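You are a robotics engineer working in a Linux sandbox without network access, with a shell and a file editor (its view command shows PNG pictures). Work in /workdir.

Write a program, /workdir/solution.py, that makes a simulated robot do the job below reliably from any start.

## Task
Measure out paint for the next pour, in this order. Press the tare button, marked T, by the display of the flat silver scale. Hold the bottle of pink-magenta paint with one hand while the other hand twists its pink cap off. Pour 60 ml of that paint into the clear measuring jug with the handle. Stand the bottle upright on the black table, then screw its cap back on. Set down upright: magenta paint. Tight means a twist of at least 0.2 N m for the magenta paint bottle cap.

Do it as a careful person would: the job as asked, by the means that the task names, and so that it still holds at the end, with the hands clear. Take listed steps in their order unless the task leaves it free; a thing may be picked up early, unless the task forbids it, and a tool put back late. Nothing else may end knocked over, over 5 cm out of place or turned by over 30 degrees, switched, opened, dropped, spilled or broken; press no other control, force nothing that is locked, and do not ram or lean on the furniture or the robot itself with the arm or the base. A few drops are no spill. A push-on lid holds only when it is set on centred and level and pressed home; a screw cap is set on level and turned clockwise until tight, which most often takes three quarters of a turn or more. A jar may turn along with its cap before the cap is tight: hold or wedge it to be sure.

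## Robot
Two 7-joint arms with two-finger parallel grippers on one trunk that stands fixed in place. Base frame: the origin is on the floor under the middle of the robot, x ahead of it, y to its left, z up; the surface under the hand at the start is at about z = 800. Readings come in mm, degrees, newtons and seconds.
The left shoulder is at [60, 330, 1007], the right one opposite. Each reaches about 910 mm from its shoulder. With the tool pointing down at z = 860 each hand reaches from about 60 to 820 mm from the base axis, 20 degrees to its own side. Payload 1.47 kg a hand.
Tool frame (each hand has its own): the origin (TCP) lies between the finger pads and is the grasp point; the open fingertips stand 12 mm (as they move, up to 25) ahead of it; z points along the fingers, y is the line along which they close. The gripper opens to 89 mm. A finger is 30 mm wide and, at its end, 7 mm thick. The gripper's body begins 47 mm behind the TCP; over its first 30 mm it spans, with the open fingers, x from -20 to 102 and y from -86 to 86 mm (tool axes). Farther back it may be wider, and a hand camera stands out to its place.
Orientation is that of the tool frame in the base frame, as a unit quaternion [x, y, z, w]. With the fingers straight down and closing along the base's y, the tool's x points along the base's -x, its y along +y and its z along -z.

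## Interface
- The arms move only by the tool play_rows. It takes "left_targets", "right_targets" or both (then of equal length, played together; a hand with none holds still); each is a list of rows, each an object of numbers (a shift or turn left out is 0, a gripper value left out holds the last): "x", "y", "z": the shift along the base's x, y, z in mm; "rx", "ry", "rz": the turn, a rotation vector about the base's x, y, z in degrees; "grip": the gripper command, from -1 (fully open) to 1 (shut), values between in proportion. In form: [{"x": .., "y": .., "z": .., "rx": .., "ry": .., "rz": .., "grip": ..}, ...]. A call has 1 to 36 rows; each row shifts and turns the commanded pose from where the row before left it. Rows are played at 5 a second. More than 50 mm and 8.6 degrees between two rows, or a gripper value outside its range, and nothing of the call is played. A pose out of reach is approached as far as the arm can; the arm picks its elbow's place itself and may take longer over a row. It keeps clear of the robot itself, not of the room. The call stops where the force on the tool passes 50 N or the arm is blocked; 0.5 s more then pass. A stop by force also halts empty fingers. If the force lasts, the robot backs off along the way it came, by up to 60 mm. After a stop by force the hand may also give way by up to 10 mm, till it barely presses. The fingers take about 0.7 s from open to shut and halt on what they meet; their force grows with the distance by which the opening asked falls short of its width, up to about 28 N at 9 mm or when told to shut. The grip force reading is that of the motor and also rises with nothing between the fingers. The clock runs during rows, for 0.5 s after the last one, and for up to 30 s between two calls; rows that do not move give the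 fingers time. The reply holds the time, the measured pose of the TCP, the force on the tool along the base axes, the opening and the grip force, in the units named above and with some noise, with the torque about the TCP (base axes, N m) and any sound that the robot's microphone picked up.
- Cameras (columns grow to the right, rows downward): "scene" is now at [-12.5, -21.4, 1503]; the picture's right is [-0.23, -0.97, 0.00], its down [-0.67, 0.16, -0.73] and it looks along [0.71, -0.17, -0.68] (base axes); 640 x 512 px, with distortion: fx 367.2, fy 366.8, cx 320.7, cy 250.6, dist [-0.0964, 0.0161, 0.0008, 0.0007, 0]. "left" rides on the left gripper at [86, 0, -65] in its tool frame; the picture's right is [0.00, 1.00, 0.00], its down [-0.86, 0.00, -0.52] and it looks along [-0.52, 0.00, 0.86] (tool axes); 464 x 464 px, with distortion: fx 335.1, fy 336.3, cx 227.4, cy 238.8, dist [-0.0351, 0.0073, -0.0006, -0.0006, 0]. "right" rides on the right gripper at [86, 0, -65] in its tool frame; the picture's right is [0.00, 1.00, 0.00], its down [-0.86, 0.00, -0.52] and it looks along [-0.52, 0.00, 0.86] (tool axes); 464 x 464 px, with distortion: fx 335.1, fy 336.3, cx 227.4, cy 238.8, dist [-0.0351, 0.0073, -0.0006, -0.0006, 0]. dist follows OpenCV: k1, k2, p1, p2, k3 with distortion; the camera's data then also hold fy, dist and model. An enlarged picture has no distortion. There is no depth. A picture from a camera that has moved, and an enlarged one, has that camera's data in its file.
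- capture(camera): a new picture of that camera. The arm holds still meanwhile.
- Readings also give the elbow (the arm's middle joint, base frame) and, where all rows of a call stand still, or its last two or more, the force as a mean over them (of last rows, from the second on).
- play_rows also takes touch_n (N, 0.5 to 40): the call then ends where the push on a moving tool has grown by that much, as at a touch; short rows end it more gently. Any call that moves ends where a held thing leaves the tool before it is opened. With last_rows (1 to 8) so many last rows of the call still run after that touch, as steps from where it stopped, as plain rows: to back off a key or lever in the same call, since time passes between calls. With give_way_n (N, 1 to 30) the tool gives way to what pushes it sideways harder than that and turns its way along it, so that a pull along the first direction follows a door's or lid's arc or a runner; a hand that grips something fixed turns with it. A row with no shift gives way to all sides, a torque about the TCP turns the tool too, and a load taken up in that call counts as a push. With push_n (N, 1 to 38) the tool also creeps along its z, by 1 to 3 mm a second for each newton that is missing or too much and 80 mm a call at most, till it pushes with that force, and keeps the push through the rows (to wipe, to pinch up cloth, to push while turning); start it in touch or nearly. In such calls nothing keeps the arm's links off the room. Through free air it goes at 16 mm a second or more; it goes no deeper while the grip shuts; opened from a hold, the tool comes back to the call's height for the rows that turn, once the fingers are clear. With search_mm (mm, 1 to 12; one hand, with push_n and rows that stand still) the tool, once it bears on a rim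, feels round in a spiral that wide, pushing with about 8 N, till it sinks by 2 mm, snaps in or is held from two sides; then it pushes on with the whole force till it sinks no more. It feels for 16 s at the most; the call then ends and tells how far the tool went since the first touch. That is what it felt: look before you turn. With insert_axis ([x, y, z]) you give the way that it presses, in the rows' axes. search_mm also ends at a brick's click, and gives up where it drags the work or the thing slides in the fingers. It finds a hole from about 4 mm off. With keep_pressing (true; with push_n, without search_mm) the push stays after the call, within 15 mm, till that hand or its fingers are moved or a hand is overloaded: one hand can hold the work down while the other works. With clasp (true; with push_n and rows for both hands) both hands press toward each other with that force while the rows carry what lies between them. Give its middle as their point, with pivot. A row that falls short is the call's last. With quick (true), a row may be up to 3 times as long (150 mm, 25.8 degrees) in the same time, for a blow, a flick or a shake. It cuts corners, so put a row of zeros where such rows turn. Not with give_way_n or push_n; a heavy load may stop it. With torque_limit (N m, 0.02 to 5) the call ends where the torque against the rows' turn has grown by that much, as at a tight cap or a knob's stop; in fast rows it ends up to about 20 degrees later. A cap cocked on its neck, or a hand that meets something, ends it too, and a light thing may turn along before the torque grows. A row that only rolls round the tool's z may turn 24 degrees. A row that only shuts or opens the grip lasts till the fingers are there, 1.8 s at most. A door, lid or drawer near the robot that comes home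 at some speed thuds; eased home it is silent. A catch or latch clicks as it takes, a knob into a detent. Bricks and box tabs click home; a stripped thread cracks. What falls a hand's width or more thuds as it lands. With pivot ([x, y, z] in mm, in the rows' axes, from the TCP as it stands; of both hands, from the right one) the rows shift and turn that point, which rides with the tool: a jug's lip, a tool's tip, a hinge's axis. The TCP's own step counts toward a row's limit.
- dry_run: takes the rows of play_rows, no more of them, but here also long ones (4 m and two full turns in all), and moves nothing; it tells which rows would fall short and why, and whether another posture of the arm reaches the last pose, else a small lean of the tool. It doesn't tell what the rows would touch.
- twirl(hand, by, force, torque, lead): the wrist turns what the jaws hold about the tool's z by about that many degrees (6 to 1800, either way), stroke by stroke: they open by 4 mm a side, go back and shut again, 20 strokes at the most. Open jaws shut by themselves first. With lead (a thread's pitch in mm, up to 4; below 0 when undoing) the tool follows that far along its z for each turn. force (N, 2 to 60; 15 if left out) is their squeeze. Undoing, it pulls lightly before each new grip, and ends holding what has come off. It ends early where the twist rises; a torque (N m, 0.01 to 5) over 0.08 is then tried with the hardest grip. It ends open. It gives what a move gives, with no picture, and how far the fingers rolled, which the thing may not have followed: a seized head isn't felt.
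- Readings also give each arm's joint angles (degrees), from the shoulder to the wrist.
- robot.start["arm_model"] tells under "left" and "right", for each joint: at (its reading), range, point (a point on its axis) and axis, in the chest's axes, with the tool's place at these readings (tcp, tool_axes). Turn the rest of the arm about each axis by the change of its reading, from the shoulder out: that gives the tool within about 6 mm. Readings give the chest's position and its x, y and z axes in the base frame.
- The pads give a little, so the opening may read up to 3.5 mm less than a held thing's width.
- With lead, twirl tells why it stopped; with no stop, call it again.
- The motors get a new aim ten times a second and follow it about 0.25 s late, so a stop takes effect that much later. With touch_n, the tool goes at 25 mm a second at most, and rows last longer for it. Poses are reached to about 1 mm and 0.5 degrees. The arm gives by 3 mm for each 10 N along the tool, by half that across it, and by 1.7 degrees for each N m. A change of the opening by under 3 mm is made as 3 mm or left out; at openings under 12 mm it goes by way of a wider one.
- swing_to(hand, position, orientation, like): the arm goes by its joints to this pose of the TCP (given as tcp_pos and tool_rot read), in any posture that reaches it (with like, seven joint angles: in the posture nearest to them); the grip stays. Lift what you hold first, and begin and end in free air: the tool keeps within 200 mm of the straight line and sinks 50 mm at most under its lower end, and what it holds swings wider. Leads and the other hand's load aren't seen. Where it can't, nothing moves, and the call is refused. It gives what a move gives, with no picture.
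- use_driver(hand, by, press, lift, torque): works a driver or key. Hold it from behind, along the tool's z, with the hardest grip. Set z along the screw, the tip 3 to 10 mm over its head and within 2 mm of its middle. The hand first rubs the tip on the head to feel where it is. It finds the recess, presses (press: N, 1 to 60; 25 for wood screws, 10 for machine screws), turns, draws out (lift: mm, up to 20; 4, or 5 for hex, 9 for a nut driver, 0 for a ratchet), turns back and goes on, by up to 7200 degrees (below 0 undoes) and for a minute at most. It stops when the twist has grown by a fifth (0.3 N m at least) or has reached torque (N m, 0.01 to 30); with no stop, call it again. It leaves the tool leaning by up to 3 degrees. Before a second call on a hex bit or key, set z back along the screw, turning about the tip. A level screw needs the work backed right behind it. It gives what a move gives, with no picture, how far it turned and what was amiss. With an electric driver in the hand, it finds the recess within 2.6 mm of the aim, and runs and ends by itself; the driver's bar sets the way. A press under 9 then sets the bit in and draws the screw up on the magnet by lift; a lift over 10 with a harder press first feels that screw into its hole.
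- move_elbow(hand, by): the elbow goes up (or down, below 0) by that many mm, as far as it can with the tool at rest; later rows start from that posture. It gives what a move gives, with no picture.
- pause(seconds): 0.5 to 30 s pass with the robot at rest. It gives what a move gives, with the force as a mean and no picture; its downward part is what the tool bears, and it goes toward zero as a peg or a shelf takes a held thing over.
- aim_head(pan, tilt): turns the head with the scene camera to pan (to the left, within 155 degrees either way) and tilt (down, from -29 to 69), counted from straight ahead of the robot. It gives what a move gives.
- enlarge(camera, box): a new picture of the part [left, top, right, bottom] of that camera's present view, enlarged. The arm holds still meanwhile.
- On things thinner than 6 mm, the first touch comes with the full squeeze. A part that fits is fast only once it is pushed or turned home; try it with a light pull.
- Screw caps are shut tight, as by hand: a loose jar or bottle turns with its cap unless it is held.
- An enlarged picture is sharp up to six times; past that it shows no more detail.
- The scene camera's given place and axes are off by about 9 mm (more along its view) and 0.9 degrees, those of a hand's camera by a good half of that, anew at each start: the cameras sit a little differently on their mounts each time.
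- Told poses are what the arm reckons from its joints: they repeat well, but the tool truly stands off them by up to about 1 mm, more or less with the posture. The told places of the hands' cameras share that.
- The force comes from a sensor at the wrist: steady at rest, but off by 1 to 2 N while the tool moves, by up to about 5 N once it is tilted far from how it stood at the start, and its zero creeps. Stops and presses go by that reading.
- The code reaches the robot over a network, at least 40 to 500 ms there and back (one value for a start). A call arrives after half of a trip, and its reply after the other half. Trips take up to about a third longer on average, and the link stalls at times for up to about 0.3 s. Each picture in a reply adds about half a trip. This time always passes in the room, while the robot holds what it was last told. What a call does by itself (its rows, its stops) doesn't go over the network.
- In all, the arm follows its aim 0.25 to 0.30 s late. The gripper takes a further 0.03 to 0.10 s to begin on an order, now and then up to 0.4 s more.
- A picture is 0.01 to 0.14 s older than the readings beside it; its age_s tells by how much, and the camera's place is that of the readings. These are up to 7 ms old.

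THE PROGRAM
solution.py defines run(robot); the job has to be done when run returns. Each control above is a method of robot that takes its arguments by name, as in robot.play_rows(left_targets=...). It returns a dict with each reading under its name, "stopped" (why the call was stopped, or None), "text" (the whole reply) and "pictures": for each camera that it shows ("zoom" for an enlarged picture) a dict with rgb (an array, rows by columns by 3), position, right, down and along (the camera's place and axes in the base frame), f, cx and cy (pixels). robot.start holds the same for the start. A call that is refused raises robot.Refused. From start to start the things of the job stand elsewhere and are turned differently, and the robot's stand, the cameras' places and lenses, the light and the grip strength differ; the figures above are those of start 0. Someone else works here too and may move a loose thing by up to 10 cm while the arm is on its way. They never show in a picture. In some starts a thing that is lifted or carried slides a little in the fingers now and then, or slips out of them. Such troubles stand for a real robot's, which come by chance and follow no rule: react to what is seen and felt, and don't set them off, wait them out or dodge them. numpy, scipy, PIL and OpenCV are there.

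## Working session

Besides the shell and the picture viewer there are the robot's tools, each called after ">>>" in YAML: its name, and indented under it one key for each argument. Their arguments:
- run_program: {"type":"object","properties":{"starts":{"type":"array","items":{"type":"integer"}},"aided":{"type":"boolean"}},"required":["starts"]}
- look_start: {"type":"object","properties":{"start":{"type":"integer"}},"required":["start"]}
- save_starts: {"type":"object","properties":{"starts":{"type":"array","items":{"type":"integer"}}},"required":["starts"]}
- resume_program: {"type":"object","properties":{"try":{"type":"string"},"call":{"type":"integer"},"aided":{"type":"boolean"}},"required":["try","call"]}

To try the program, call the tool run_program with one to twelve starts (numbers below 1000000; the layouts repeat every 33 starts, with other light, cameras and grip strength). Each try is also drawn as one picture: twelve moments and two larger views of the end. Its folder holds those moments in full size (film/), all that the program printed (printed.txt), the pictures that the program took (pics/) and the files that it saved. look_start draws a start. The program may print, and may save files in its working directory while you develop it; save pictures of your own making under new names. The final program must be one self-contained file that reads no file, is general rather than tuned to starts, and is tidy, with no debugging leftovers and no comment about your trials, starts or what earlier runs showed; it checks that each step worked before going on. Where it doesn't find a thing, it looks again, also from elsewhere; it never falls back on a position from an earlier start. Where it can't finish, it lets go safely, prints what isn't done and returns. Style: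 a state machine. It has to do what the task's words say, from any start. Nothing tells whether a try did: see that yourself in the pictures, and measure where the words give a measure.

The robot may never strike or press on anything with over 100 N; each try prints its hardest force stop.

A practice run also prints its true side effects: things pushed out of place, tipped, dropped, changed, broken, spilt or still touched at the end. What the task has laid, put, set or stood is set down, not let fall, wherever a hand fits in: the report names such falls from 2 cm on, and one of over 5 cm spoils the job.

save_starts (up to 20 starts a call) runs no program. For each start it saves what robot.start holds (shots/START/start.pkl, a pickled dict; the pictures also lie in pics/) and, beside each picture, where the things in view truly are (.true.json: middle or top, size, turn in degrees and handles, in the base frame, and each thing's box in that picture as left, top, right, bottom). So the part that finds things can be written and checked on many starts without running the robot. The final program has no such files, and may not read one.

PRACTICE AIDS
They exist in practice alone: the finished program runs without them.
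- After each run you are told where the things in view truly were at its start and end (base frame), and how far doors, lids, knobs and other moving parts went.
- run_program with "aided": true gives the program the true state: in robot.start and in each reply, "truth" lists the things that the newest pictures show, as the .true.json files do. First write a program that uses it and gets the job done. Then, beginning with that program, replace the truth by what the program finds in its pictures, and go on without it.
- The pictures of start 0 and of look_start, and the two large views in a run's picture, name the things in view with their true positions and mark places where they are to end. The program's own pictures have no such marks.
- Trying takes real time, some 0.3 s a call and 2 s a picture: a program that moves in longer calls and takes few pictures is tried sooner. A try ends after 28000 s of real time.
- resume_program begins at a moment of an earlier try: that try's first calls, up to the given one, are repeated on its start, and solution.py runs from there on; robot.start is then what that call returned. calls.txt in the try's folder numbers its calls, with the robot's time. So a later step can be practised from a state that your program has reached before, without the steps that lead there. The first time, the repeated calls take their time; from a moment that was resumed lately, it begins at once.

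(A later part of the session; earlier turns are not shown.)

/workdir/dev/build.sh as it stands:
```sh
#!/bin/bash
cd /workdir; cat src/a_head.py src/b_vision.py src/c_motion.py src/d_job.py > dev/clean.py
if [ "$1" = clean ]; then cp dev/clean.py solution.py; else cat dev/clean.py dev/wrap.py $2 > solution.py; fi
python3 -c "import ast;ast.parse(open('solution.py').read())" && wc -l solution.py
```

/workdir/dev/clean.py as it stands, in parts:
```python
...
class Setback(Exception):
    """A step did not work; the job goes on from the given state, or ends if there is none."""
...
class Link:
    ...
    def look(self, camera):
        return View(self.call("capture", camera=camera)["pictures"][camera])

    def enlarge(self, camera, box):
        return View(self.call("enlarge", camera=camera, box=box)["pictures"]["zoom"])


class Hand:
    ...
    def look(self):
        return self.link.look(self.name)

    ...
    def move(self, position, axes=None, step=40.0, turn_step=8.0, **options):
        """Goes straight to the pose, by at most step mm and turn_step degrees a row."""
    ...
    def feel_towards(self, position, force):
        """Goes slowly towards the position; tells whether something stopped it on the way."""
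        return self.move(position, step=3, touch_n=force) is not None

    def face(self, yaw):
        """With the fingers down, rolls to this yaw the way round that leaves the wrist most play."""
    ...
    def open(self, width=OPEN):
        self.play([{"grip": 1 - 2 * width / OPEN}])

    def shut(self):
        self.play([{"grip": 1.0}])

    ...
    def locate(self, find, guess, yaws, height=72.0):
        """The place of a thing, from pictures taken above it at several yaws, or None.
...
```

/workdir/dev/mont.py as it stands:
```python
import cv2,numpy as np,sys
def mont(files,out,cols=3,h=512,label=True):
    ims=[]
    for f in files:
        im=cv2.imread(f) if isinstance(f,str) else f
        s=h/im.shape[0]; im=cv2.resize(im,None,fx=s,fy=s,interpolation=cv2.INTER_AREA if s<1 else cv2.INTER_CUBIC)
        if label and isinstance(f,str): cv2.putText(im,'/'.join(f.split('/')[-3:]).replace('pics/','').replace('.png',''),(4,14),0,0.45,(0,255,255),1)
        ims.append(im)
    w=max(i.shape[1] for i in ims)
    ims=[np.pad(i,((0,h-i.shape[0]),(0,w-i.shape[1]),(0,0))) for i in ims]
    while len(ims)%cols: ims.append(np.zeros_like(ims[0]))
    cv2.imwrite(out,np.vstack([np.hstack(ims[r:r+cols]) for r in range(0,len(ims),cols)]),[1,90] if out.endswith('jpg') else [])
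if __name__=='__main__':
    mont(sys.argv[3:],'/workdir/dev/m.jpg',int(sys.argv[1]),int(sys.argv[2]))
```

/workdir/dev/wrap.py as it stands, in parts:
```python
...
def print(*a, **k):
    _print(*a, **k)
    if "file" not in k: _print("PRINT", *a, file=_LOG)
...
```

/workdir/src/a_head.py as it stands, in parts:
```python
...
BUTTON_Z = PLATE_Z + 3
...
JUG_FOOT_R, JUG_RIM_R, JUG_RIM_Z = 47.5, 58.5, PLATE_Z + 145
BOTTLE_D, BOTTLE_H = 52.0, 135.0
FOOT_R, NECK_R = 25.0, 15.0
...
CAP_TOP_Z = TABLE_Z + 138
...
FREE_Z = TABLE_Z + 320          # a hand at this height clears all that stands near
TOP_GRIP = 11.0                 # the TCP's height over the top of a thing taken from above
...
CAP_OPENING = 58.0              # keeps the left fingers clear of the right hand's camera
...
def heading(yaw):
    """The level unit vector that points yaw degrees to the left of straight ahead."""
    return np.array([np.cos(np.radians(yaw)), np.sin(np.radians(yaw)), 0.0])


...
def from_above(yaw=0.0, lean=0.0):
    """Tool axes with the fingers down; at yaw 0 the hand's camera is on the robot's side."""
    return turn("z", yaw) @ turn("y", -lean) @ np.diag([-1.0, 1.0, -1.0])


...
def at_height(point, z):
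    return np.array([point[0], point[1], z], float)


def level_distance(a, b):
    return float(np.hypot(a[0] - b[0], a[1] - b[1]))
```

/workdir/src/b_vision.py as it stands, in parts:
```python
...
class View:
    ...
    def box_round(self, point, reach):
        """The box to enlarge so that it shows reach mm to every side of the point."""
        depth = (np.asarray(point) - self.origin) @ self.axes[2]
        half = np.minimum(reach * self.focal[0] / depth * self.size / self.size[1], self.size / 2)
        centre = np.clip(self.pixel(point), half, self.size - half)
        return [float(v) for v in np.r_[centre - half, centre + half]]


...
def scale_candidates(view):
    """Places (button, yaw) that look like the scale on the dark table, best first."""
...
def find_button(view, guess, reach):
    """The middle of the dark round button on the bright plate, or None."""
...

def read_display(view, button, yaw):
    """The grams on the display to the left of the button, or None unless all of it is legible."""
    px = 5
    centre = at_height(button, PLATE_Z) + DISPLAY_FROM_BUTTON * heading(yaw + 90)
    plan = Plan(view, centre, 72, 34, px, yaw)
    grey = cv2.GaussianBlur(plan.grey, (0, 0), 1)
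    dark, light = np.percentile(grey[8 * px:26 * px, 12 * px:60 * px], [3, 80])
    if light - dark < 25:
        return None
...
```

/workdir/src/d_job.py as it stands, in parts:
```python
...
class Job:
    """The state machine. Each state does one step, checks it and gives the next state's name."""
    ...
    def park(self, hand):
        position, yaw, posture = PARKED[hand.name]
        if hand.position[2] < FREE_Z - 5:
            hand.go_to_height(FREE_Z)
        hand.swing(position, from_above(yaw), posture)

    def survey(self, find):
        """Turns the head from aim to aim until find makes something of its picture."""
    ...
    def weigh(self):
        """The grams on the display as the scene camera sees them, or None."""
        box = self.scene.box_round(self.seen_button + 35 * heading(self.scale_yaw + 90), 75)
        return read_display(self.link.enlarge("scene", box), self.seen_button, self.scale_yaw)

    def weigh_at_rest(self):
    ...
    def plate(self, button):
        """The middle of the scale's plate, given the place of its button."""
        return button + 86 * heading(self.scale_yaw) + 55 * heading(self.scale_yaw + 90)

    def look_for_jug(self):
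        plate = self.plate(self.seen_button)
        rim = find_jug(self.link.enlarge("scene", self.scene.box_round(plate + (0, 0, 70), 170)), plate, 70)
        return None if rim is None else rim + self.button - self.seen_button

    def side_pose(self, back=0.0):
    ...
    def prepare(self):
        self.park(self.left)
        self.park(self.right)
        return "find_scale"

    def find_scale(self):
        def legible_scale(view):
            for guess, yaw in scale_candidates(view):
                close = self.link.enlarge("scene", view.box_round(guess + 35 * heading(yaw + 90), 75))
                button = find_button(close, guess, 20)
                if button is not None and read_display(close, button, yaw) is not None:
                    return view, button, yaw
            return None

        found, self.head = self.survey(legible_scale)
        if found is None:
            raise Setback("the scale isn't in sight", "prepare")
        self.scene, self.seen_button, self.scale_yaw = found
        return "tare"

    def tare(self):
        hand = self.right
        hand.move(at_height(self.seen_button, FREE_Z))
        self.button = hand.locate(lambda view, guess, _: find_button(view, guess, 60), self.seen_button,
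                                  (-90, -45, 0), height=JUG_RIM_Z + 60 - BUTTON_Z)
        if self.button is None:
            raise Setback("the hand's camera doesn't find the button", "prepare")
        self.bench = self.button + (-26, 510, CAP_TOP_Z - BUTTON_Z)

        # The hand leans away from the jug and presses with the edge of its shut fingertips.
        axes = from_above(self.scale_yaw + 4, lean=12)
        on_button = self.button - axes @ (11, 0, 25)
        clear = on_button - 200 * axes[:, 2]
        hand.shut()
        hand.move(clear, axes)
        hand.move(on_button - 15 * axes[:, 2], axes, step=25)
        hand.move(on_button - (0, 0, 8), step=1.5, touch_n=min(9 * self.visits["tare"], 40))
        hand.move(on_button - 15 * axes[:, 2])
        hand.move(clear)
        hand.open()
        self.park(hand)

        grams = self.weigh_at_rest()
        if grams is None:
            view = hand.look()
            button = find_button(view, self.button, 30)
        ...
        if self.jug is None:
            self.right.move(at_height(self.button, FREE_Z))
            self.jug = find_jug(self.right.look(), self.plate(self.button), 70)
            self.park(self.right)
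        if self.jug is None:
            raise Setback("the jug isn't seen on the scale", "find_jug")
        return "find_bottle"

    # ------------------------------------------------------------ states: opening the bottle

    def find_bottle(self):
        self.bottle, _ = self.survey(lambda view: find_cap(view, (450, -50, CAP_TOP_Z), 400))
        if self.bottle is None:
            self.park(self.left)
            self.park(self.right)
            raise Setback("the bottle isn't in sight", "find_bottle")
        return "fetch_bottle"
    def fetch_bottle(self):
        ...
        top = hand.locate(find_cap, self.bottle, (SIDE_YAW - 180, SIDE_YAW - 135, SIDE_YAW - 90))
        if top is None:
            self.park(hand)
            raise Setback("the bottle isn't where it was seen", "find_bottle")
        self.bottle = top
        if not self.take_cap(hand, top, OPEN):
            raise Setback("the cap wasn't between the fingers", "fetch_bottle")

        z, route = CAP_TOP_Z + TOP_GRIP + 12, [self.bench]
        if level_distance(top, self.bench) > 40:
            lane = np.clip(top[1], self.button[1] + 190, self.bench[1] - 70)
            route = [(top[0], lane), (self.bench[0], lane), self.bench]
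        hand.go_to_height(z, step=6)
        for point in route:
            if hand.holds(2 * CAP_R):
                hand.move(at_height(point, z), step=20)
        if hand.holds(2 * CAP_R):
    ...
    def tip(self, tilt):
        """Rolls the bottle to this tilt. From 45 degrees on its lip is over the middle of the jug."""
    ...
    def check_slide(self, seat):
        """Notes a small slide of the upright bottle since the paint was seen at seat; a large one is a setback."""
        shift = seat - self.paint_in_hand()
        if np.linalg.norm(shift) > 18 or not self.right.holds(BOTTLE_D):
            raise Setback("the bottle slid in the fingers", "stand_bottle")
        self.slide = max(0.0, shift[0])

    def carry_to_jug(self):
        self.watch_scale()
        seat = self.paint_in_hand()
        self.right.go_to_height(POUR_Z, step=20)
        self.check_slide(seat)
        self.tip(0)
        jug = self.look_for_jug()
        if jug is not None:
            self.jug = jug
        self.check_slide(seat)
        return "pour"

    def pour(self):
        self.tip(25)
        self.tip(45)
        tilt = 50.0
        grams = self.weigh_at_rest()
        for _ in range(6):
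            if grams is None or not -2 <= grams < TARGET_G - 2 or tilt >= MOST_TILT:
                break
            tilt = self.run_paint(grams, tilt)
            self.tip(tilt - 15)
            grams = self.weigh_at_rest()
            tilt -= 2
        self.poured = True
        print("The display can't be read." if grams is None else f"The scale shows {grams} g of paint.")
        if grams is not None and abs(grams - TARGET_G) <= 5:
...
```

```bash
cd /workdir && grep -n "^9[0-9] \|^8[5-9] \|^10[0-5] \|PRINT" runs/014_start0/log.txt | sed -E 's/ el=\[[^]]*\]//; s/, /,/g; s/ q=\[[^]]*\]//' | cut -c1-260; echo; grep -n "fetch" runs/014_start0/log.txt | sed -E 's/ el=\[[^]]*\]//; s/, /,/g; s/ q=\[[^]]*\]//' | cut -c1-200 | tail -14
```

```text
107:85 t=123.3 uncap>grasp_from_above>look>look>_logged capture [tle [369.0,24.0,868.0] tilt 0] [cap [369.0,24.0,931.0] tilt 0]
108:86 t=125.4 uncap>grasp_from_above>shut>_logged play_rows L p=[368.8,23.4,950.2] w=37.5 F=[2.4,1.1,1.4]
109:87 t=148.5 uncap>unscrew>twirl>_logged twirl L p=[368.0,24.2,959.1] w=37.5 F=[0.3,0.1,-0.2] STOP it has come off its thread and is still held | fingers rolled: -370.0
110:88 t=151.0 unscrew>feel_towards>move>_logged play_rows L p=[368.4,24.2,984.2] w=37.5 F=[0.0,0.2,0.0]
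111:89 t=153.3 lay_cap_down>move>_logged play_rows L p=[328.1,194.6,983.9] w=37.5 F=[0.1,0.1,-0.1]
112:90 t=155.2 lay_cap_down>move>_logged play_rows L p=[329.0,194.3,851.2] w=37.5 F=[-0.2,0.2,-0.3]
113:91 t=157.6 set_down>feel_towards>move>_logged play_rows L p=[329.2,193.8,833.0] w=37.5 F=[0.1,0.0,0.4] STOP stopped in row 9 (left hand): the force on the tool changed by as much as was asked; the commanded pose now li
114:92 t=158.9 lay_cap_down>set_down>open>_logged play_rows L p=[329.2,193.8,833.0] w=59.5 F=[0.0,-0.1,-0.1]
115:93 t=161.6 lay_cap_down>go_to_height>move>_logged play_rows L p=[329.3,194.0,1119.9] w=59.5 F=[0.4,-0.3,-0.3]
116:94 t=162.8 pour>watch_scale>_logged aim_head
117:95 t=165.5 pour>go_to_height>move>_logged play_rows R p=[368.7,22.1,1040.7] w=51.5 F=[1.3,0.3,-3.0]
118:96 t=170.0 pour>tip>move>_logged play_rows R p=[372.7,-444.6,1039.9] w=51.5 F=[1.5,0.9,-3.2]
119:97 t=170.0 pour>look_for_jug>enlarge>_logged enlarge [tle [372.0,-446.0,1002.0] tilt 12] [cap [329.0,194.0,807.0] tilt 0]
121:98 t=172.7 pour>tip>move>_logged play_rows R p=[400.6,-443.8,1040.3] w=51.5 F=[1.3,0.6,-3.1]
122:99 t=174.4 pour>tip>move>_logged play_rows R p=[427.6,-441.3,1039.9] w=51.5 F=[1.4,0.6,-3.0]
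123:100 t=176.6 pour>weigh_at_rest>_logged pause
124:101 t=176.6 pour>weigh_at_rest>weigh>enlarge>_logged enlarge [tle [401.0,-444.0,1014.0] tilt 47] [cap [329.0,194.0,807.0] tilt 0]
126:102 t=179.0 pour>weigh_at_rest>_logged pause
127:103 t=179.0 pour>weigh_at_rest>weigh>enlarge>_logged enlarge [tle [401.0,-444.0,1014.0] tilt 47] [cap [329.0,194.0,807.0] tilt 0]
129:104 t=181.4 pour>weigh_at_rest>_logged pause
130:105 t=181.4 pour>weigh_at_rest>weigh>enlarge>_logged enlarge [tle [401.0,-444.0,1014.0] tilt 47] [cap [329.0,194.0,807.0] tilt 0]
221:PRINT The scale shows None g of paint.
263:PRINT centre bottle: the neck wasn't between the fingers
283:PRINT centre bottle: the neck wasn't between the fingers
303:PRINT centre bottle: the neck wasn't between the fingers
323:PRINT centre bottle: the neck wasn't between the fingers
343:PRINT centre bottle: the neck wasn't between the fingers
366:PRINT centre bottle: the neck wasn't between the fingers
367:PRINT centre bottle: it was tried too often
373:PRINT Not done: pour the paint; stand the bottle on the table; screw the cap back on

43:32 t=46.0 fetch_bottle>move>_logged play_rows R p=[544.3,-128.7,1120.6] w=88.8 F=[0.4,-0.2,0.2]
55:40 t=53.7 fetch_bottle>grasp_from_above>open>_logged play_rows R p=[544.9,-129.9,1009.2] w=88.8 F=[0.3,-0.1,0.3]
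61:46 t=61.4 fetch_bottle>grasp_from_above>look>look>_logged capture [tle [563.0,-130.0,867.0] tilt 0] [cap [563.0,-130.0,931.0] tilt 0]
63:47 t=63.7 fetch_bottle>grasp_from_above>shut>_logged play_rows R p=[562.6,-129.5,949.5] w=37.5 F=[0.2,0.0,0.2]
65:49 t=65.7 fetch_bottle>carry_to_bench>move>_logged play_rows R p=[562.3,-129.7,961.7] w=37.5 F=[0.3,0.1,-1.7]
66:50 t=68.5 fetch_bottle>carry_to_bench>move>_logged play_rows R p=[369.0,-129.4,961.6] w=37.5 F=[0.1,0.2,-2.0]
67:51 t=70.7 fetch_bottle>carry_to_bench>move>_logged play_rows R p=[370.0,23.6,961.5] w=37.5 F=[1.6,-1.0,-2.3]
73:57 t=78.0 fetch_bottle>carry_to_bench>open>_logged play_rows R p=[368.3,24.6,949.0] w=88.8 F=[0.4,0.1,0.1]
```

```bash
cd /workdir && for r in runs/01[689]_*; do echo -n "${r#runs/} "; grep "find_paint" $r/log.txt | sed 's/.*-> //' | tr '\n' ' '; echo; done
```

```text
016_start0 [15.  -3.  -0.5] [13.5 -3.   2.5] [12.  -3.   5.5] 
016_start1 [19.5  0.  -3.5] [21.  0. -5.] [21.  1. -5.] 
016_start10 [-4.5  0.  10. ] [-1.5  1.   5.5] [-3.  1.  7.] 
016_start2 
016_start3 [31.5  4.   4. ] [33.  5.  1.] [31.5  5.   4. ] 
016_start6 [22.5  2.  -5. ] [22.5  1.  -5. ] [22.5  2.  -5. ] 
018_start1 [19.5  0.  -0.5] [19.5  1.  -0.5] [21.   1.  -3.5] 
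018_start11 [24.   3.  11.5] [22.5  2.  16. ] [22.5  2.  14.5] 
018_start12 [22.5 -1.   7. ] [21. -2.  7.] [21.  -1.   8.5] 
018_start2 [18.   3.  -0.5] [15.   2.   2.5] [15.   2.   2.5] 
018_start26 [19.5 -1.   5.5] [19.5 -0.   5.5] [21.  0.  4.] 
018_start29 [13.5 -3.  -2. ] [13.5 -3.  -3.5] [12. -3. -2.] 
018_start3 [31.5  4.   4. ] [31.5  4.   2.5] [31.5  5.   2.5] 
018_start4 [12.  2. 10.] [10.5  2.  11.5] [10.5  2.  11.5] 
018_start5 [19.5  3.   1. ] [18.   2.   2.5] [18.  2.  4.] 
018_start7 [ 6.  -4.   5.5] [ 4.5 -4.   7. ] [ 4.5 -4.   7. ] 
018_start8 [-9.  -5.  14.5] [ 1.5 -6.   2.5] [ 1.5 -5.   2.5] 
018_start9 [15.  -1.   2.5] [12. -2.  7.] [13.5 -2.   4. ] 
019_start13 [21.  -3.  -0.5] [18. -3.  4.] [19.5 -4.   1. ] 
019_start15 [ 9. -5.  4.] [ 7.5 -6.   5.5] [ 6.  -6.   8.5] 
019_start16 [ 9. -3.  7.] [-6.  -3.   5.5] [-6.  -3.   5.5] 
019_start17 [19.5  2.  -2. ] [18.  3.  1.] [16.5  3.   2.5] 
019_start18 [ 0.  2. 10.] [3. 2. 4.] [4.5 2.  2.5] 
019_start19 [ 6.  -3.   5.5] [ 6.  -3.   5.5] [-1.5 -4.  16. ] 
019_start20 [18.  -1.   8.5] [19.5 -1.   5.5] [19.5 -0.   5.5] 
019_start21 [19.5  4.   4. ] [21.  5.  1.] [21.   5.   2.5] 
019_start23 [21.  -5.  -0.5] [16.5 -6.   4. ] [18. -6.  1.] 
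019_start24 [-3.  -1.   2.5] [-1.5 -1.   1. ] [ 0.  -1.  -0.5] 
019_start25 [16.5  2.  -5. ] [16.5  2.  -5. ] [15.   3.  -3.5] 
019_start27 [9. 2. 4.] [6.  2.  8.5] [7.5 3.  7. ] 
```

```bash
cd /workdir && python3 - <<'EOF'
import re,glob
for f in sorted(glob.glob('/workdir/runs/01[689]_*/log.txt')):
    p=None;out=[];tilt=None;seen=set()
    for l in open(f):
        m=re.search(r'TILT ([\d.]+)',l)
        if m: tilt=float(m.group(1))
        m=re.search(r' R p=\[([-\d.]+), ([-\d.]+), ([-\d.]+)',l)
        if m: p=[float(v) for v in m.groups()]
        m=re.search(r'\[tle \[([-\d.]+), ([-\d.]+), ([-\d.]+)\] tilt (\d+)',l)
        if m and ('capture' in l or 'enlarge' in l) and ('carry_to_jug' in l or 'pour' in l):
            b=[float(v) for v in m.groups()]
            d=sum((a-c)**2 for a,c in zip(p,b))**.5
            out.append((l.split()[0],tilt,round(d),round(b[2]-p[2]),int(b[3])))
    print(f[14:-8],[o[2:] for o in out[:5]], [(o[1],)+o[2:] for o in out[-1:]])
EOF
```

```text
016_start0 [(10, 10, 0), (10, 10, 0), (9, 9, 0), (10, 9, 0), (9, 6, 45)] [(None, 10, 3, 73)]
016_start1 [(10, 10, 0), (9, 9, 0), (9, 9, 0), (10, 10, 0), (9, 7, 45)] [(None, 10, 3, 72)]
016_start10 [(10, 9, 0), (9, 9, 0), (9, 9, 0), (9, 9, 0), (9, 6, 45)] [(None, 10, 2, 75)]
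016_start2 [] []
016_start3 [(11, 10, 0), (10, 10, 0), (11, 11, 0), (11, 11, 0), (10, 7, 45)] [(None, 10, 4, 69)]
016_start6 [(10, 10, 0), (10, 10, 0), (9, 9, 0), (9, 9, 0), (9, 7, 45)] [(None, 10, 4, 70)]
018_start1 [(10, 10, 0), (10, 9, 0), (10, 9, 0), (11, 10, 0), (10, 6, 45)] [(71.4, 10, 3, 72)]
018_start11 [(10, 10, 0), (9, 9, 0), (10, 9, 0), (10, 9, 0), (11, 7, 45)] [(68.6, 10, 3, 69)]
018_start12 [(11, 11, 0), (10, 10, 0), (10, 10, 0), (11, 10, 0), (10, 8, 45)] [(68.9, 10, 3, 69)]
018_start2 [(10, 9, 0), (9, 9, 0), (10, 9, 0), (9, 8, 0), (9, 6, 45)] [(70.5, 10, 3, 71)]
018_start26 [(9, 9, 0), (10, 10, 0), (9, 8, 1), (9, 8, 1), (9, 6, 45)] [(67.9, 9, 2, 68)]
018_start29 [(10, 10, 0), (9, 9, 0), (10, 10, 0), (9, 9, 0), (9, 7, 45)] [(71.0, 9, 3, 71)]
018_start3 [(10, 10, 0), (9, 9, 0), (10, 10, 0), (10, 10, 0), (10, 7, 45)] [(68.0, 10, 3, 68)]
018_start4 [(10, 10, 0), (10, 10, 0), (10, 10, 0), (10, 10, 0), (11, 7, 45)] [(70.1, 10, 3, 70)]
018_start5 [(11, 10, 0), (10, 10, 0), (10, 9, 0), (10, 9, 0), (10, 7, 45)] [(71.2, 11, 4, 71)]
018_start7 [(11, 10, 0), (10, 10, 0), (10, 9, 0), (9, 8, 0), (10, 6, 45)] [(73.0, 9, 3, 73)]
018_start8 [(11, 10, 0), (11, 10, 0), (10, 10, 0), (10, 10, 0), (11, 7, 45)] [(74.0, 10, 3, 74)]
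018_start9 [(10, 10, 0), (9, 9, 0), (9, 9, 0), (10, 9, 0), (9, 7, 45)] [(72.1, 10, 2, 72)]
019_start13 [(11, 11, 0), (10, 10, 0), (10, 10, 0), (10, 10, 0), (10, 7, 45)] [(69.1, 10, 3, 69)]
019_start15 [(10, 10, 0), (11, 11, 0), (10, 10, 1), (10, 10, 1), (10, 7, 44)] [(71.2, 10, 3, 70)]
019_start16 [(10, 10, 0), (5, -4, 1), (4, -4, 0), (4, -4, 0), (5, -3, 45)] [(71.9, 5, -1, 72)]
019_start17 [(11, 10, 0), (10, 10, 0), (9, 9, 0), (11, 10, 0), (10, 6, 45)] [(69.9, 10, 3, 70)]
019_start18 [(9, 9, 0), (9, 9, 0), (9, 8, 0), (10, 10, 0), (9, 6, 45)] [(74.7, 9, 2, 75)]
019_start19 [(11, 10, 0), (10, 10, 0), (9, 9, 1), (9, 9, 1), (10, 7, 45)] [(74.1, 9, 3, 74)]
019_start20 [(11, 11, 0), (11, 10, 0), (10, 10, 0), (10, 10, 0), (11, 7, 45)] [(69.9, 12, 3, 70)]
019_start21 [(10, 10, 0), (9, 9, 0), (9, 8, 0), (9, 8, 0), (3, 2, 45)] [(69.4, 3, 1, 69)]
019_start23 [(11, 10, 0), (9, 9, 0), (9, 9, 0), (9, 9, 0), (9, 7, 45)] [(69.8, 8, 3, 70)]
019_start24 [(11, 10, 0), (11, 10, 0), (10, 10, 0), (10, 10, 0), (10, 7, 45)] [(75.4, 10, 3, 76)]
019_start25 [(10, 10, 0), (10, 10, 0), (9, 8, 0), (9, 8, 0), (9, 7, 45)] [(69.6, 9, 3, 70)]
019_start27 [(10, 10, 0), (10, 10, 0), (10, 10, 0), (10, 10, 0), (10, 7, 45)] [(71.5, 10, 3, 71)]
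```

```bash
cd /workdir && ls runs/019_start17/pics | grep png | head -14 | tr '\n' ' '; sed -n 1,24p runs/019_start17/log.txt | sed -E 's/ el=\[[^]]*\]//; s/, /,/g; s/ q=\[[^]]*\]//; s/\[tle.*//' | cut -c1-150; python3 dev/mont.py 3 400 $(ls runs/019_start17/pics/*.png | sed -n '4,9p')
```

```text
000_left.png 000_right.png 000_scene.png 004_scene.png 005_zoom.png 010_right.png 012_right.png 015_right.png 029_zoom.png 031_zoom.png 033_zoom.png 035_zoom.png 037_scene.png 042_right.png 1 t=1.6 prepare>park>swing swing_to L p=[329.7,300.7,1199.5] w=88.8 F=[0.1,0.1,0.2] 
2 t=3.3 prepare>park>swing swing_to R p=[299.7,-520.5,1130.0] w=88.8 F=[0.0,-0.2,0.0] 
3 t=4.8 find_scale>survey aim_head 
4 t=4.8 find_scale>survey capture 
5 t=4.8 find_scale>survey>legible_scale enlarge 
      find_button -> [ 395.5 -419.2  821. ]
      read_display -> 160
6 t=8.6 tare play_rows R p=[395.0,-419.1,1120.4] w=88.8 F=[-0.2,-0.3,0.1] 
7 t=10.6 tare>locate play_rows R p=[396.0,-418.5,1023.4] w=88.8 F=[-0.3,0.0,0.1] 
8 t=12.3 tare>locate>face play_rows R p=[396.9,-418.8,1023.0] w=88.8 F=[-0.3,-0.1,-0.2] 
9 t=12.3 tare>locate capture 
      find_button -> [ 395.3 -435.   821. ]
10 t=14.2 tare>locate>face play_rows R p=[396.7,-419.0,1023.1] w=88.8 F=[-0.1,0.0,0.1] 
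11 t=14.2 tare>locate capture 
      find_button -> [ 395.7 -434.   821. ]
12 t=15.8 tare>locate>face play_rows R p=[396.2,-419.3,1022.7] w=88.8 F=[0.0,0.1,0.2] 
13 t=15.8 tare>locate capture 
      find_button -> [ 396.  -433.3  821. ]
   LOCATE -> [ 394.8 -433.8  821. ]
14 t=17.6 tare>shut play_rows R p=[396.2,-419.2,1022.8] w=0.0 F=[-0.2,-0.1,0.0] 
15 t=18.8 tare play_rows R p=[358.9,-436.4,1043.9] w=0.0 F=[-0.7,-0.6,-0.1] 
16 t=21.1 tare play_rows R p=[397.7,-433.1,861.8] w=0.0 F=[-0.1,0.0,0.2] 
17 t=24.7 tare play_rows R p=[399.3,-433.6,846.5] w=0.0 F=[-0.6,-0.1,3.1] STOP stopped in row 15 (right hand): the force on the tool changed by as muc
18 t=25.6 tare play_rows R p=[397.5,-433.3,861.3] w=0.0 F=[-0.2,0.0,0.5] 
```

View /workdir/dev/m.jpg

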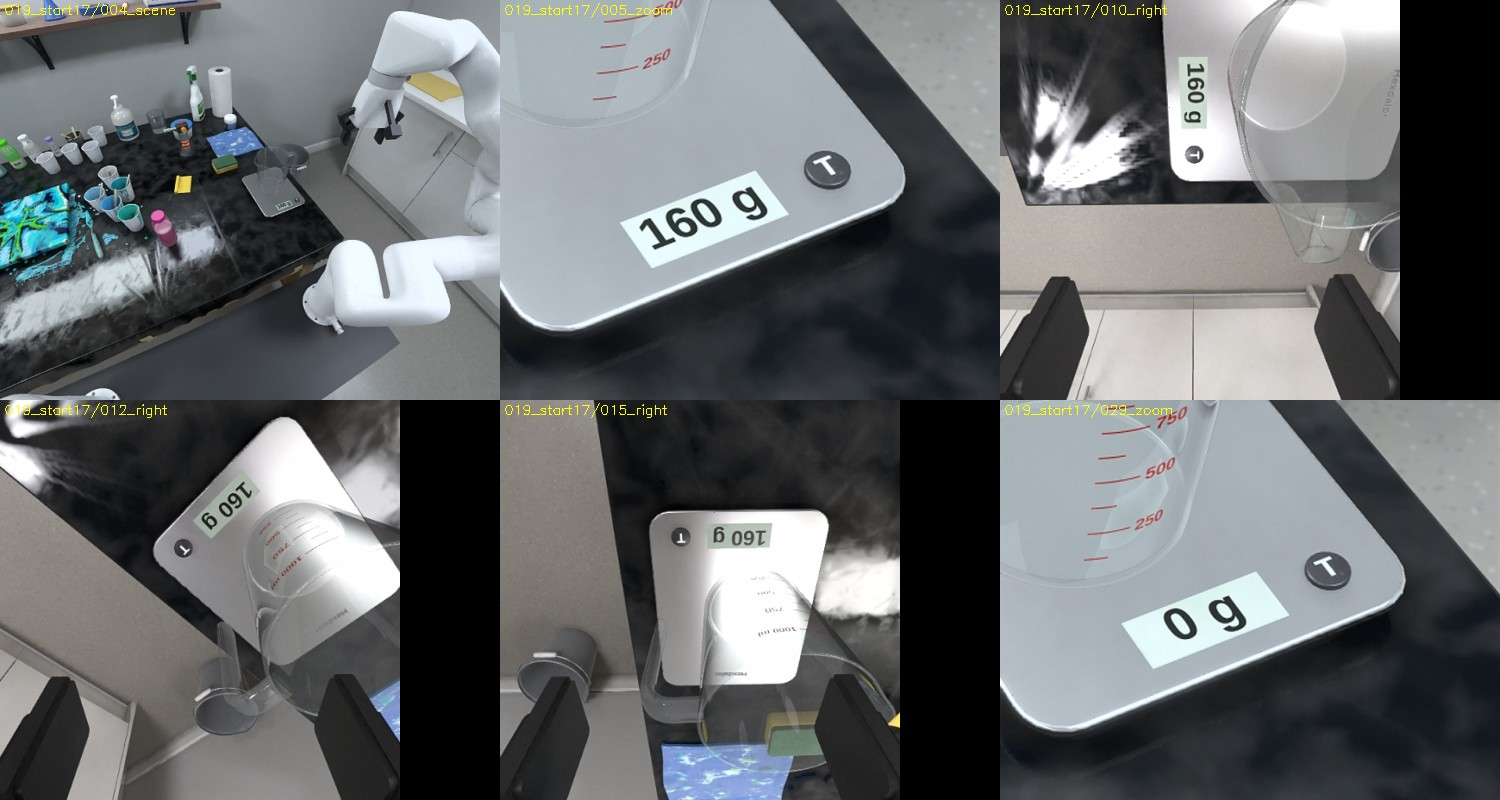

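```bash
cd /workdir && sed -n 24,40p runs/019_start17/log.txt | sed -E 's/, /,/g; s/\[tle.*//' | cut -c1-190; cat > solution.py <<'EOF'
def run(robot):
    def jug(r): return [t["centre"] for t in r.get("truth",[]) if t["name"]=="measuring jug"]
    r=robot.capture(camera="right"); print(r["t"], r["right_tcp_pos"], jug(r))
    for i in range(9):
        r=robot.play_rows(right_targets=[{"x":38.8/9,"y":3.3/9,"z":-182/9}])
        f=r["right_ft_force"]
        r=robot.capture(camera="right"); print(r["t"], r["right_tcp_pos"], f, jug(r))
EOF
```

```text
18 t=25.6 tare play_rows R p=[397.5,-433.3,861.3] w=0.0 F=[-0.2,0.0,0.5] q=[60,-82,-74,152,-78,80,-151] el=[-42,-604,1060] 
19 t=27.5 tare play_rows R p=[358.7,-436.1,1043.6] w=0.0 F=[-0.3,-0.1,0.1] q=[60,-78,-43,137,-50,98,-155] el=[-47,-589,1107] 
20 t=29.0 tare>open play_rows R p=[358.7,-436.0,1043.4] w=88.8 F=[-0.3,-0.1,0.0] q=[60,-78,-43,137,-50,98,-155] el=[-47,-589,1107] 
21 t=30.3 tare>park>go_to_height play_rows R p=[359.1,-436.5,1120.5] w=88.8 F=[-0.2,0.3,-0.1] q=[63,-69,-37,124,-44,104,-156] el=[-29,-576,1149] 
22 t=31.4 tare>park>swing swing_to R p=[299.9,-519.5,1130.5] w=88.8 F=[-0.4,0.2,0.5] q=[57,-66,-40,114,-42,119,-145] el=[-49,-560,1161] 
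23 t=33.6 tare>weigh_at_rest pause 
24 t=33.6 tare>weigh_at_rest>weigh enlarge 
      read_display -> 0
25 t=36.1 tare>weigh_at_rest pause 
26 t=36.1 tare>weigh_at_rest>weigh enlarge 
      read_display -> 0
27 t=38.6 tare>weigh_at_rest pause 
28 t=38.6 tare>weigh_at_rest>weigh enlarge 
      read_display -> 0
29 t=38.6 find_jug>look_for_jug enlarge 
      find_jug -> [ 473.5 -348.2  963. ]
30 t=41.1 find_bottle>survey aim_head 
```

>>> resume_program:
  try: "019_start17"
  call: 15
  aided: true

```text
start 17: the program crashed; ended at 19 s after 1 calls; force stops 0; side effects: none; picture: runs/021_start17/film.png
truly, at the start (base frame, mm): scale tare button middle [394.0, -435.0, 819.0], slid to -0.0 (shut 0.0, open 2.0); magenta paint bottle middle [442.0, 31.0, 867.0], turned 132.0 degrees; measuring jug middle [498.0, -395.0, 890.0], turned -90.0 degrees; painting table middle [700.0, 450.0, 400.0], turned -90.0 degrees; magenta paint bottle cap middle [442.0, 31.0, 931.0], turned 132.0 degrees; aqua stirring stick middle [541.0, 112.0, 853.0], turned -107.0 degrees; aqua paint cup middle [545.0, 123.0, 840.0], turned -90.0 degrees
truly, at the end (base frame, mm): scale tare button middle [394.0, -435.0, 819.0], slid to -0.0 (shut 0.0, open 2.0); magenta paint bottle middle [442.0, 31.0, 867.0], turned 132.0 degrees; measuring jug middle [473.0, -377.0, 890.0], turned -91.0 degrees; painting table middle [700.0, 450.0, 400.0], turned -90.0 degrees; scale middle [480.0, -380.0, 809.0], turned -90.0 degrees; magenta paint bottle cap middle [442.0, 31.0, 931.0], turned 132.0 degrees; painting spatula middle [581.0, 272.0, 810.0], turned -169.0 degrees; sponge middle [696.0, -270.0, 816.0]; aqua stirring stick middle [541.0, 112.0, 853.0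], turned -107.0 degrees
truly, parts that move: scale tare button slides from 0 (shut) to 2 (open) mm: -0 at the start, -0 to -0 on the way, -0 at the end
Traceback (most recent call last):
  File "solution.py", line 3, in run
    r=robot.capture(camera="right"); print(r["t"], r["right_tcp_pos"], jug(r))
                                           ~^^^^^
KeyError: 't'
```

```bash
cd /workdir && python3 - <<'EOF'
p='src/d_job.py'; s=open(p).read()
old=s[s.index("    def find_scale(self):"):s.index("    # ------------------------------------------------------------ states: opening the bottle")]
new='''    def find_scale(self):
        """At first only a scale with a legible display counts; after that its shape and button will do."""
        def scale_in(view):
            for guess, yaw in scale_candidates(view):
                close = self.link.enlarge("scene", display_box(view, guess, yaw))
                button = find_button(close, guess, 20)
                if button is None:
                    continue
                if self.visits["find_scale"] > 1 or read_display(close, button, yaw) is not None:
                    return view, button, yaw
            return None

        found, self.head = self.survey(scale_in)
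        if found is None:
            raise Setback("the scale isn't in sight", "prepare")
        self.scene, self.seen_button, self.scale_yaw = found
        return "tare"

    def tare(self):
        """Leans the hand away from the jug and presses with the edge of its shut fingertips."""
        hand, tries = self.right, self.visits["tare"]
        hand.move(at_height(self.seen_button, FREE_Z))
        self.button = hand.locate(lambda view, guess, _: find_button(view, guess, 60), self.seen_button,
                                  (-90, -45, 0), height=JUG_RIM_Z + 60 - BUTTON_Z)
        if self.button is None:
            raise Setback("the hand's camera doesn't find the button", "prepare")
        self.bench = self.button + (-26, 510, CAP_TOP_Z - BUTTON_Z)

        axes = from_above(self.scale_yaw + 4, lean=min(5 + 7 * tries, 26))
        on_button = self.button - axes @ (11, 0, 25)
        near, clear = on_button - 15 * axes[:, 2], on_button - 200 * axes[:, 2]
        hand.shut()
        hand.move(clear, axes)
        if not hand.feel_towards(near, 4):
            hand.move(near, axes)
            hand.move(on_button - (0, 0, 8), step=1.5, touch_n=min(9 * tries, 40))
            hand.move(near)
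        hand.move(clear)
        hand.open()
        self.park(hand)
        return "find_jug"

    def find_jug(self):
        self.jug = self.look_for_jug()
        if self.jug is None:
            self.right.move(at_height(self.button, FREE_Z))
            self.jug = find_jug(self.right.look(), self.plate(self.button), JUG_REACH)
            self.park(self.right)
        if self.jug is None:
            raise Setback("the jug isn't seen on the scale", "find_jug")
        return "shift_jug" if self.jug_overlap() > 12 else "check_tare"

    def shift_jug(self):
        """Takes the jug by the near side of its rim and slides it back off the display."""
        hand, back = self.right, heading(self.scale_yaw)
        wall = self.jug - JUG_RIM_R * back
        hand.move(at_height(wall, FREE_Z))
        hand.face(self.scale_yaw - 90)
        hand.open(CAP_OPENING)
        hand.move(wall + (0, 0, 35))
        if not hand.feel_towards(wall - (0, 0, 8), 3):
            hand.shut()
            hand.move(hand.position + self.jug_overlap() * back, step=5)
            hand.open(CAP_OPENING)
        self.park(hand)
        return "find_jug"

    def check_tare(self):
        grams = self.weigh_at_rest()
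        if grams is None:
            view = self.right.look()
            button = find_button(view, self.button, 30)
            if button is not None:
                close = self.link.enlarge("right", display_box(view, button, self.scale_yaw))
                grams = read_display(close, button, self.scale_yaw)
        if grams != 0:
            raise Setback(f"the display reads {grams}", "find_scale")
        self.done.add("press the tare button")
        return "find_bottle"

'''
s=s.replace(old,new)
s=s.replace('''        box = self.scene.box_round(self.seen_button + 35 * heading(self.scale_yaw + 90), 75)
''','''        box = display_box(self.scene, self.seen_button, self.scale_yaw)
''')
s=s.replace('''        rim = find_jug(self.link.enlarge("scene", self.scene.box_round(plate + (0, 0, 70), 170)), plate, 70)
        return None if rim is None else rim + self.button - self.seen_button
''','''        close = self.link.enlarge("scene", self.scene.box_round(plate + (0, 0, 70), 170))
        rim = find_jug(close, plate, JUG_REACH)
        return None if rim is None else rim + self.button - self.seen_button

    def jug_overlap(self):
        """How far the jug would have to go back to stand well clear of the display."""
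        return JUG_FOOT_R + 32 - (self.jug - self.button) @ heading(self.scale_yaw)
''')
s=s.replace("z, route = CAP_TOP_Z + TOP_GRIP + 12, [self.bench]","z, route = CAP_TOP_Z + TOP_GRIP + 16, [self.bench]")
s=s.replace('''        self.tip(0)
        jug = self.look_for_jug()
        if jug is not None:
            self.jug = jug
        self.check_slide(seat)
        return "pour"

    def pour(self):
        self.tip(25)
        self.tip(45)
        tilt = 50.0
''','''        self.tip(0)
        self.check_slide(seat)
        return "aim_at_jug"

    def aim_at_jug(self):
        """Brings the lip over the jug; a second look shows whether the jug is still there."""
        self.tip(0)
        jug = self.look_for_jug()
        if jug is not None:
            self.jug = jug
        self.tip(25)
        self.tip(45)
        jug = self.look_for_jug()
        if jug is not None and level_distance(jug, self.jug) > 15 and self.visits["aim_at_jug"] < 3:
            self.tip(25)
            raise Setback("the jug isn't where it was", "aim_at_jug")
        return "pour"

    def pour(self):
        tilt = 50.0
''')
open(p,'w').write(s)
p='src/b_vision.py'; s=open(p).read()
s=s.replace('''def read_display(view''','''def display_box(view, button, yaw):
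    """The box to enlarge so that it shows the button and the display."""
    return view.box_round(button + 35 * heading(yaw + 90), 75)


def read_display(view''')
open(p,'w').write(s)
p='src/a_head.py'; s=open(p).read()
s=s.replace('''BOTTLE_D, BOTTLE_H''','''JUG_REACH = 80.0                # the jug may stand this far from the middle of the plate
BOTTLE_D, BOTTLE_H''',1)
open(p,'w').write(s)
EOF
cat > dev/x3.py <<'EOF'

# fault injection: the robot itself drags the jug onto the display, then the job starts afresh
def run(robot):
    job = Job(robot)
    job.prepare(); job.visits["find_scale"] = 1; job.find_scale(); job.visits["tare"] = 1
    h = job.right
    h.move(at_height(job.seen_button, FREE_Z))
    job.button = h.locate(lambda view, guess, _: find_button(view, guess, 60), job.seen_button, (-90, -45, 0), height=JUG_RIM_Z + 60 - BUTTON_Z)
    job.park(h)
    job.jug = job.look_for_jug()
    dx, dy = DRAG[int(abs(robot.start["left_tcp_pos"][0])) % len(DRAG)]
    print("drag", dx, dy)
    wall = job.jug - (JUG_RIM_R, 0, 0)
    h.move(at_height(wall, FREE_Z)); h.face(-90); h.open(58); h.move(wall + (0, 0, 35)); h.feel_towards(wall - (0, 0, 8), 3)
    h.shut(); h.move(h.position + (dx, dy, 0), step=5); h.open(58); job.park(h); h.open()
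    job2 = Job(robot); job2.link.readings.update(job.link.readings)
    def stop(): 
        job2.link.look("scene"); return "finished"
    job2.find_bottle = stop
    job2.run()
DRAG = [(-75, 0), (-55, -25), (-60, 20), (-40, -30)]
EOF
dev/build.sh dev dev/x3.py
```

```text
1142 solution.py
```

>>> run_program:
  starts: [1,2,3,4]
  aided: true

```text
start 1: the program ran to its end; ended at 217 s after 139 calls; force stops 0; side effects: none; picture: runs/022_start1/film.png
truly, at the start (base frame, mm): scale tare button middle [394.0, -485.0, 819.0], slid to -0.0 (shut 0.0, open 2.0); magenta paint bottle middle [305.0, 21.0, 867.0], turned 167.0 degrees; measuring jug middle [498.0, -445.0, 890.0], turned -90.0 degrees; painting table middle [700.0, 400.0, 400.0], turned -90.0 degrees; magenta paint bottle cap middle [305.0, 21.0, 931.0], turned 167.0 degrees
truly, at the end (base frame, mm): scale tare button middle [394.0, -485.0, 819.0], slid to -0.0 (shut 0.0, open 2.0); magenta paint bottle middle [305.0, 21.0, 867.0], turned 167.0 degrees; measuring jug middle [468.0, -467.0, 890.0], turned -87.0 degrees; painting table middle [700.0, 400.0, 400.0], turned -90.0 degrees; scale middle [480.0, -430.0, 809.0], turned -90.0 degrees; magenta paint bottle cap middle [305.0, 21.0, 931.0], turned 167.0 degrees; painting spatula middle [581.0, 222.0, 810.0], turned -169.0 degrees
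truly, parts that move: scale tare button slides from 0 (shut) to 2 (open) mm: -0 at the start, -0 to 2 on the way, -0 at the end
drag -40 -30
check tare: the display reads 160
check tare: the display reads 160
Not done: twist the cap off; pour the paint; stand the bottle on the table; screw the cap back on

start 2: the program ran to its end; ended at 172 s after 117 calls; force stops 0; side effects: none; picture: runs/022_start2/film.png
truly, at the start (base frame, mm): scale tare button middle [444.0, -535.0, 819.0], slid to -0.0 (shut 0.0, open 2.0); magenta paint bottle middle [499.0, -52.0, 867.0], turned 0.0 degrees; measuring jug middle [548.0, -495.0, 890.0], turned -90.0 degrees; painting table middle [750.0, 350.0, 400.0], turned -90.0 degrees; magenta paint bottle cap middle [499.0, -52.0, 931.0], turned 0.0 degrees; aqua stirring stick middle [591.0, 12.0, 853.0], turned -107.0 degrees; aqua paint cup middle [595.0, 23.0, 840.0], turned -90.0 degrees
truly, at the end (base frame, mm): scale tare button middle [444.0, -535.0, 819.0], slid to -0.0 (shut 0.0, open 2.0); magenta paint bottle middle [499.0, -52.0, 867.0], turned 0.0 degrees; measuring jug middle [519.0, -488.0, 890.0], turned -90.0 degrees; painting table middle [750.0, 350.0, 400.0], turned -90.0 degrees; scale middle [530.0, -480.0, 809.0], turned -90.0 degrees
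truly, parts that move: scale tare button slides from 0 (shut) to 2 (open) mm: -0 at the start, -0 to 2 on the way, -0 at the end
drag -75 0
find scale: the scale isn't in sight
check tare: the display reads 160
Not done: twist the cap off; pour the paint; stand the bottle on the table; screw the cap back on

start 3: the program ran to its end; ended at 146 s after 163 calls; force stops 0; side effects: jug was pushed out of place; picture: runs/022_start3/film.png
truly, at the start (base frame, mm): scale tare button middle [394.0, -485.0, 819.0], slid to -0.0 (shut 0.0, open 2.0); magenta paint bottle middle [386.0, -290.0, 867.0], turned -61.0 degrees; measuring jug middle [498.0, -445.0, 890.0], turned -90.0 degrees; painting table middle [700.0, 400.0, 400.0], turned -90.0 degrees; magenta paint bottle cap middle [386.0, -290.0, 931.0], turned -61.0 degrees; aqua stirring stick middle [541.0, 62.0, 853.0], turned -107.0 degrees; aqua paint cup middle [545.0, 73.0, 840.0], turned -90.0 degrees
truly, at the end (base frame, mm): scale tare button middle [394.0, -485.0, 819.0], slid to -0.0 (shut 0.0, open 2.0); magenta paint bottle middle [386.0, -290.0, 867.0], turned -61.0 degrees; measuring jug middle [420.0, -443.0, 890.0], turned -90.0 degrees; painting table middle [700.0, 400.0, 400.0], turned -90.0 degrees; magenta paint bottle cap middle [386.0, -290.0, 931.0], turned -61.0 degrees; scale middle [480.0, -430.0, 809.0], turned -90.0 degrees; painting spatula middle [581.0, 222.0, 810.0], turned -169.0 degrees
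truly, parts that move: scale tare button slides from 0 (shut) to 2 (open) mm: -0 at the start, -0 to -0 on the way, -0 at the end
drag -75 0
find scale: the scale isn't in sight
find scale: the scale isn't in sight
find scale: the scale isn't in sight
find scale: the scale isn't in sight
find scale: the scale isn't in sight
find scale: the scale isn't in sight
prepare: it was tried too often
Not done: press the tare button; twist the cap off; pour the paint; stand the bottle on the table; screw the cap back on

start 4: the program ran to its end; ended at 164 s after 127 calls; force stops 0; side effects: none; picture: runs/022_start4/film.png
truly, at the start (base frame, mm): scale tare button middle [394.0, -485.0, 819.0], slid to -0.0 (shut 0.0, open 2.0); magenta paint bottle middle [314.0, -178.0, 867.0], turned -92.0 degrees; measuring jug middle [498.0, -445.0, 890.0], turned -90.0 degrees; painting table middle [700.0, 400.0, 400.0], turned -90.0 degrees; magenta paint bottle cap middle [314.0, -178.0, 931.0], turned -92.0 degrees; aqua stirring stick middle [541.0, 62.0, 853.0], turned -107.0 degrees; aqua paint cup middle [545.0, 73.0, 840.0], turned -90.0 degrees
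truly, at the end (base frame, mm): scale tare button middle [394.0, -485.0, 819.0], slid to -0.0 (shut 0.0, open 2.0); magenta paint bottle middle [314.0, -178.0, 867.0], turned -92.0 degrees; measuring jug middle [467.0, -451.0, 890.0], turned -99.0 degrees; painting table middle [700.0, 400.0, 400.0], turned -90.0 degrees; scale middle [480.0, -430.0, 809.0], turned -90.0 degrees; magenta paint bottle cap middle [314.0, -178.0, 931.0], turned -92.0 degrees; painting spatula middle [581.0, 222.0, 810.0], turned -169.0 degrees
truly, parts that move: scale tare button slides from 0 (shut) to 2 (open) mm: -0 at the start, -0 to 2 on the way, -0 at the end
drag -75 0
find scale: the scale isn't in sight
check tare: the display reads -574
Not done: twist the cap off; pour the paint; stand the bottle on the table; screw the cap back on
```

```bash
cd /workdir && grep -n "tare\|shift_jug\|find_jug\|PRINT" runs/022_start4/log.txt | grep -v "locate\|weigh" | sed -E 's/ el=\[[^]]*\]//; s/, /,/g; s/ q=\[[^]]*\]//; s/\[tle.*//; s/play_rows //; s/stopped in row/row/' | cut -c1-130 | sed -n 1,32p; ls runs/022_start3/pics | grep png | sed -n 8,20p | tr '\n' ' '; python3 dev/mont.py 3 450 $(ls runs/022_start3/pics/*.png | sed -n '10,12p')
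```

```text
23:      find_jug -> [ 486.2 -423.5  963. ]
24:PRINT drag -75 0
71:PRINT find scale: the scale isn't in sight
94:65 t=69.0 tare R p=[385.4,-472.4,1120.3] w=88.9 g=0.1 F=[-0.1,-0.4,0.2] 
106:73 t=77.1 tare>shut R p=[383.3,-472.2,1023.2] w=0.0 g=19.1 F=[0.2,0.0,0.0] 
107:74 t=78.2 tare R p=[356.2,-487.3,1043.1] w=0.0 g=18.9 F=[0.3,0.2,0.2] 
108:75 t=83.5 tare>feel_towards R p=[369.3,-488.1,983.5] w=0.0 g=18.9 F=[-0.3,-0.7,1.5] STOP row 23 (right hand): the force on the
109:76 t=84.5 tare R p=[356.6,-486.4,1043.1] w=0.0 g=18.9 F=[0.0,-0.1,0.0] 
110:77 t=86.0 tare>open R p=[356.5,-486.6,1043.2] w=88.9 g=0.2 F=[0.2,-0.3,-0.2] 
111:78 t=87.2 tare>park>go_to_height R p=[356.5,-485.9,1119.6] w=88.9 g=0.0 F=[0.1,-0.4,-0.4] 
112:79 t=88.5 tare>park>swing swing_to R p=[300.0,-520.2,1130.5] w=88.9 g=0.1 F=[0.4,0.1,-0.1] 
113:80 t=88.5 find_jug>look_for_jug enlarge 
114:      find_jug -> [ 416.2 -425.2  963. ]
115:81 t=91.1 shift_jug R p=[366.5,-437.2,1119.4] w=88.9 g=0.0 F=[0.3,-0.5,-0.2] 
116:82 t=92.8 shift_jug>face R p=[366.4,-437.9,1119.2] w=88.9 g=0.1 F=[0.3,-0.1,-0.4] 
117:83 t=94.0 shift_jug>open R p=[366.5,-437.6,1119.3] w=58.0 g=0.1 F=[0.3,0.1,-0.2] 
118:84 t=95.5 shift_jug R p=[365.9,-437.8,997.6] w=58.0 g=0.2 F=[-0.4,0.4,-0.2] 
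119:85 t=99.1 shift_jug>feel_towards R p=[366.1,-438.1,956.6] w=58.0 g=0.0 F=[-0.1,-0.2,-0.3] 
120:86 t=100.4 shift_jug>shut R p=[367.8,-437.4,959.3] w=5.2 g=27.4 F=[1.6,1.5,3.5] | heard: click 
121:87 t=103.0 shift_jug R p=[414.6,-437.8,959.7] w=5.2 g=26.8 F=[-1.6,0.2,6.0] 
122:88 t=104.7 shift_jug>open R p=[414.9,-437.9,959.9] w=58.5 g=0.1 F=[0.3,-0.4,-0.1] 
123:89 t=106.5 shift_jug>park>go_to_height R p=[413.8,-437.8,1116.5] w=58.5 g=0.1 F=[0.2,-0.1,-0.5] 
124:90 t=108.7 shift_jug>park>swing swing_to R p=[299.4,-519.9,1130.3] w=58.5 g=0.0 F=[0.2,-0.3,-0.2] 
125:91 t=108.7 find_jug>look_for_jug enlarge 
126:      find_jug -> [ 462.2 -431.2  963. ]
136:PRINT check tare: the display reads -574
141:101 t=120.9 tare R p=[379.2,-472.5,1120.2] w=58.5 g=0.2 F=[0.1,-0.2,-0.2] 
153:109 t=128.9 tare>shut R p=[377.8,-472.6,1022.7] w=0.0 g=20.3 F=[0.3,-0.1,-0.1] 
154:110 t=130.2 tare R p=[330.0,-489.8,1038.1] w=0.0 g=20.0 F=[-0.1,0.1,-0.2] 
155:111 t=138.0 tare>feel_towards R p=[365.9,-485.4,936.4] w=0.0 g=21.0 F=[0.2,-0.1,0.0] 
156:112 t=143.9 tare>feel_towards R p=[392.1,-483.5,863.8] w=0.0 g=20.3 F=[0.0,0.0,0.2] 
157:113 t=144.7 tare R p=[390.2,-484.9,862.8] w=0.0 g=20.3 F=[0.1,-0.1,0.1] 
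015_right.png 019_zoom.png 038_scene.png 039_zoom.png 040_zoom.png 041_zoom.png 043_scene.png 044_zoom.png 045_zoom.png 046_zoom.png 048_scene.png 049_zoom.png 050_zoom.png 
```

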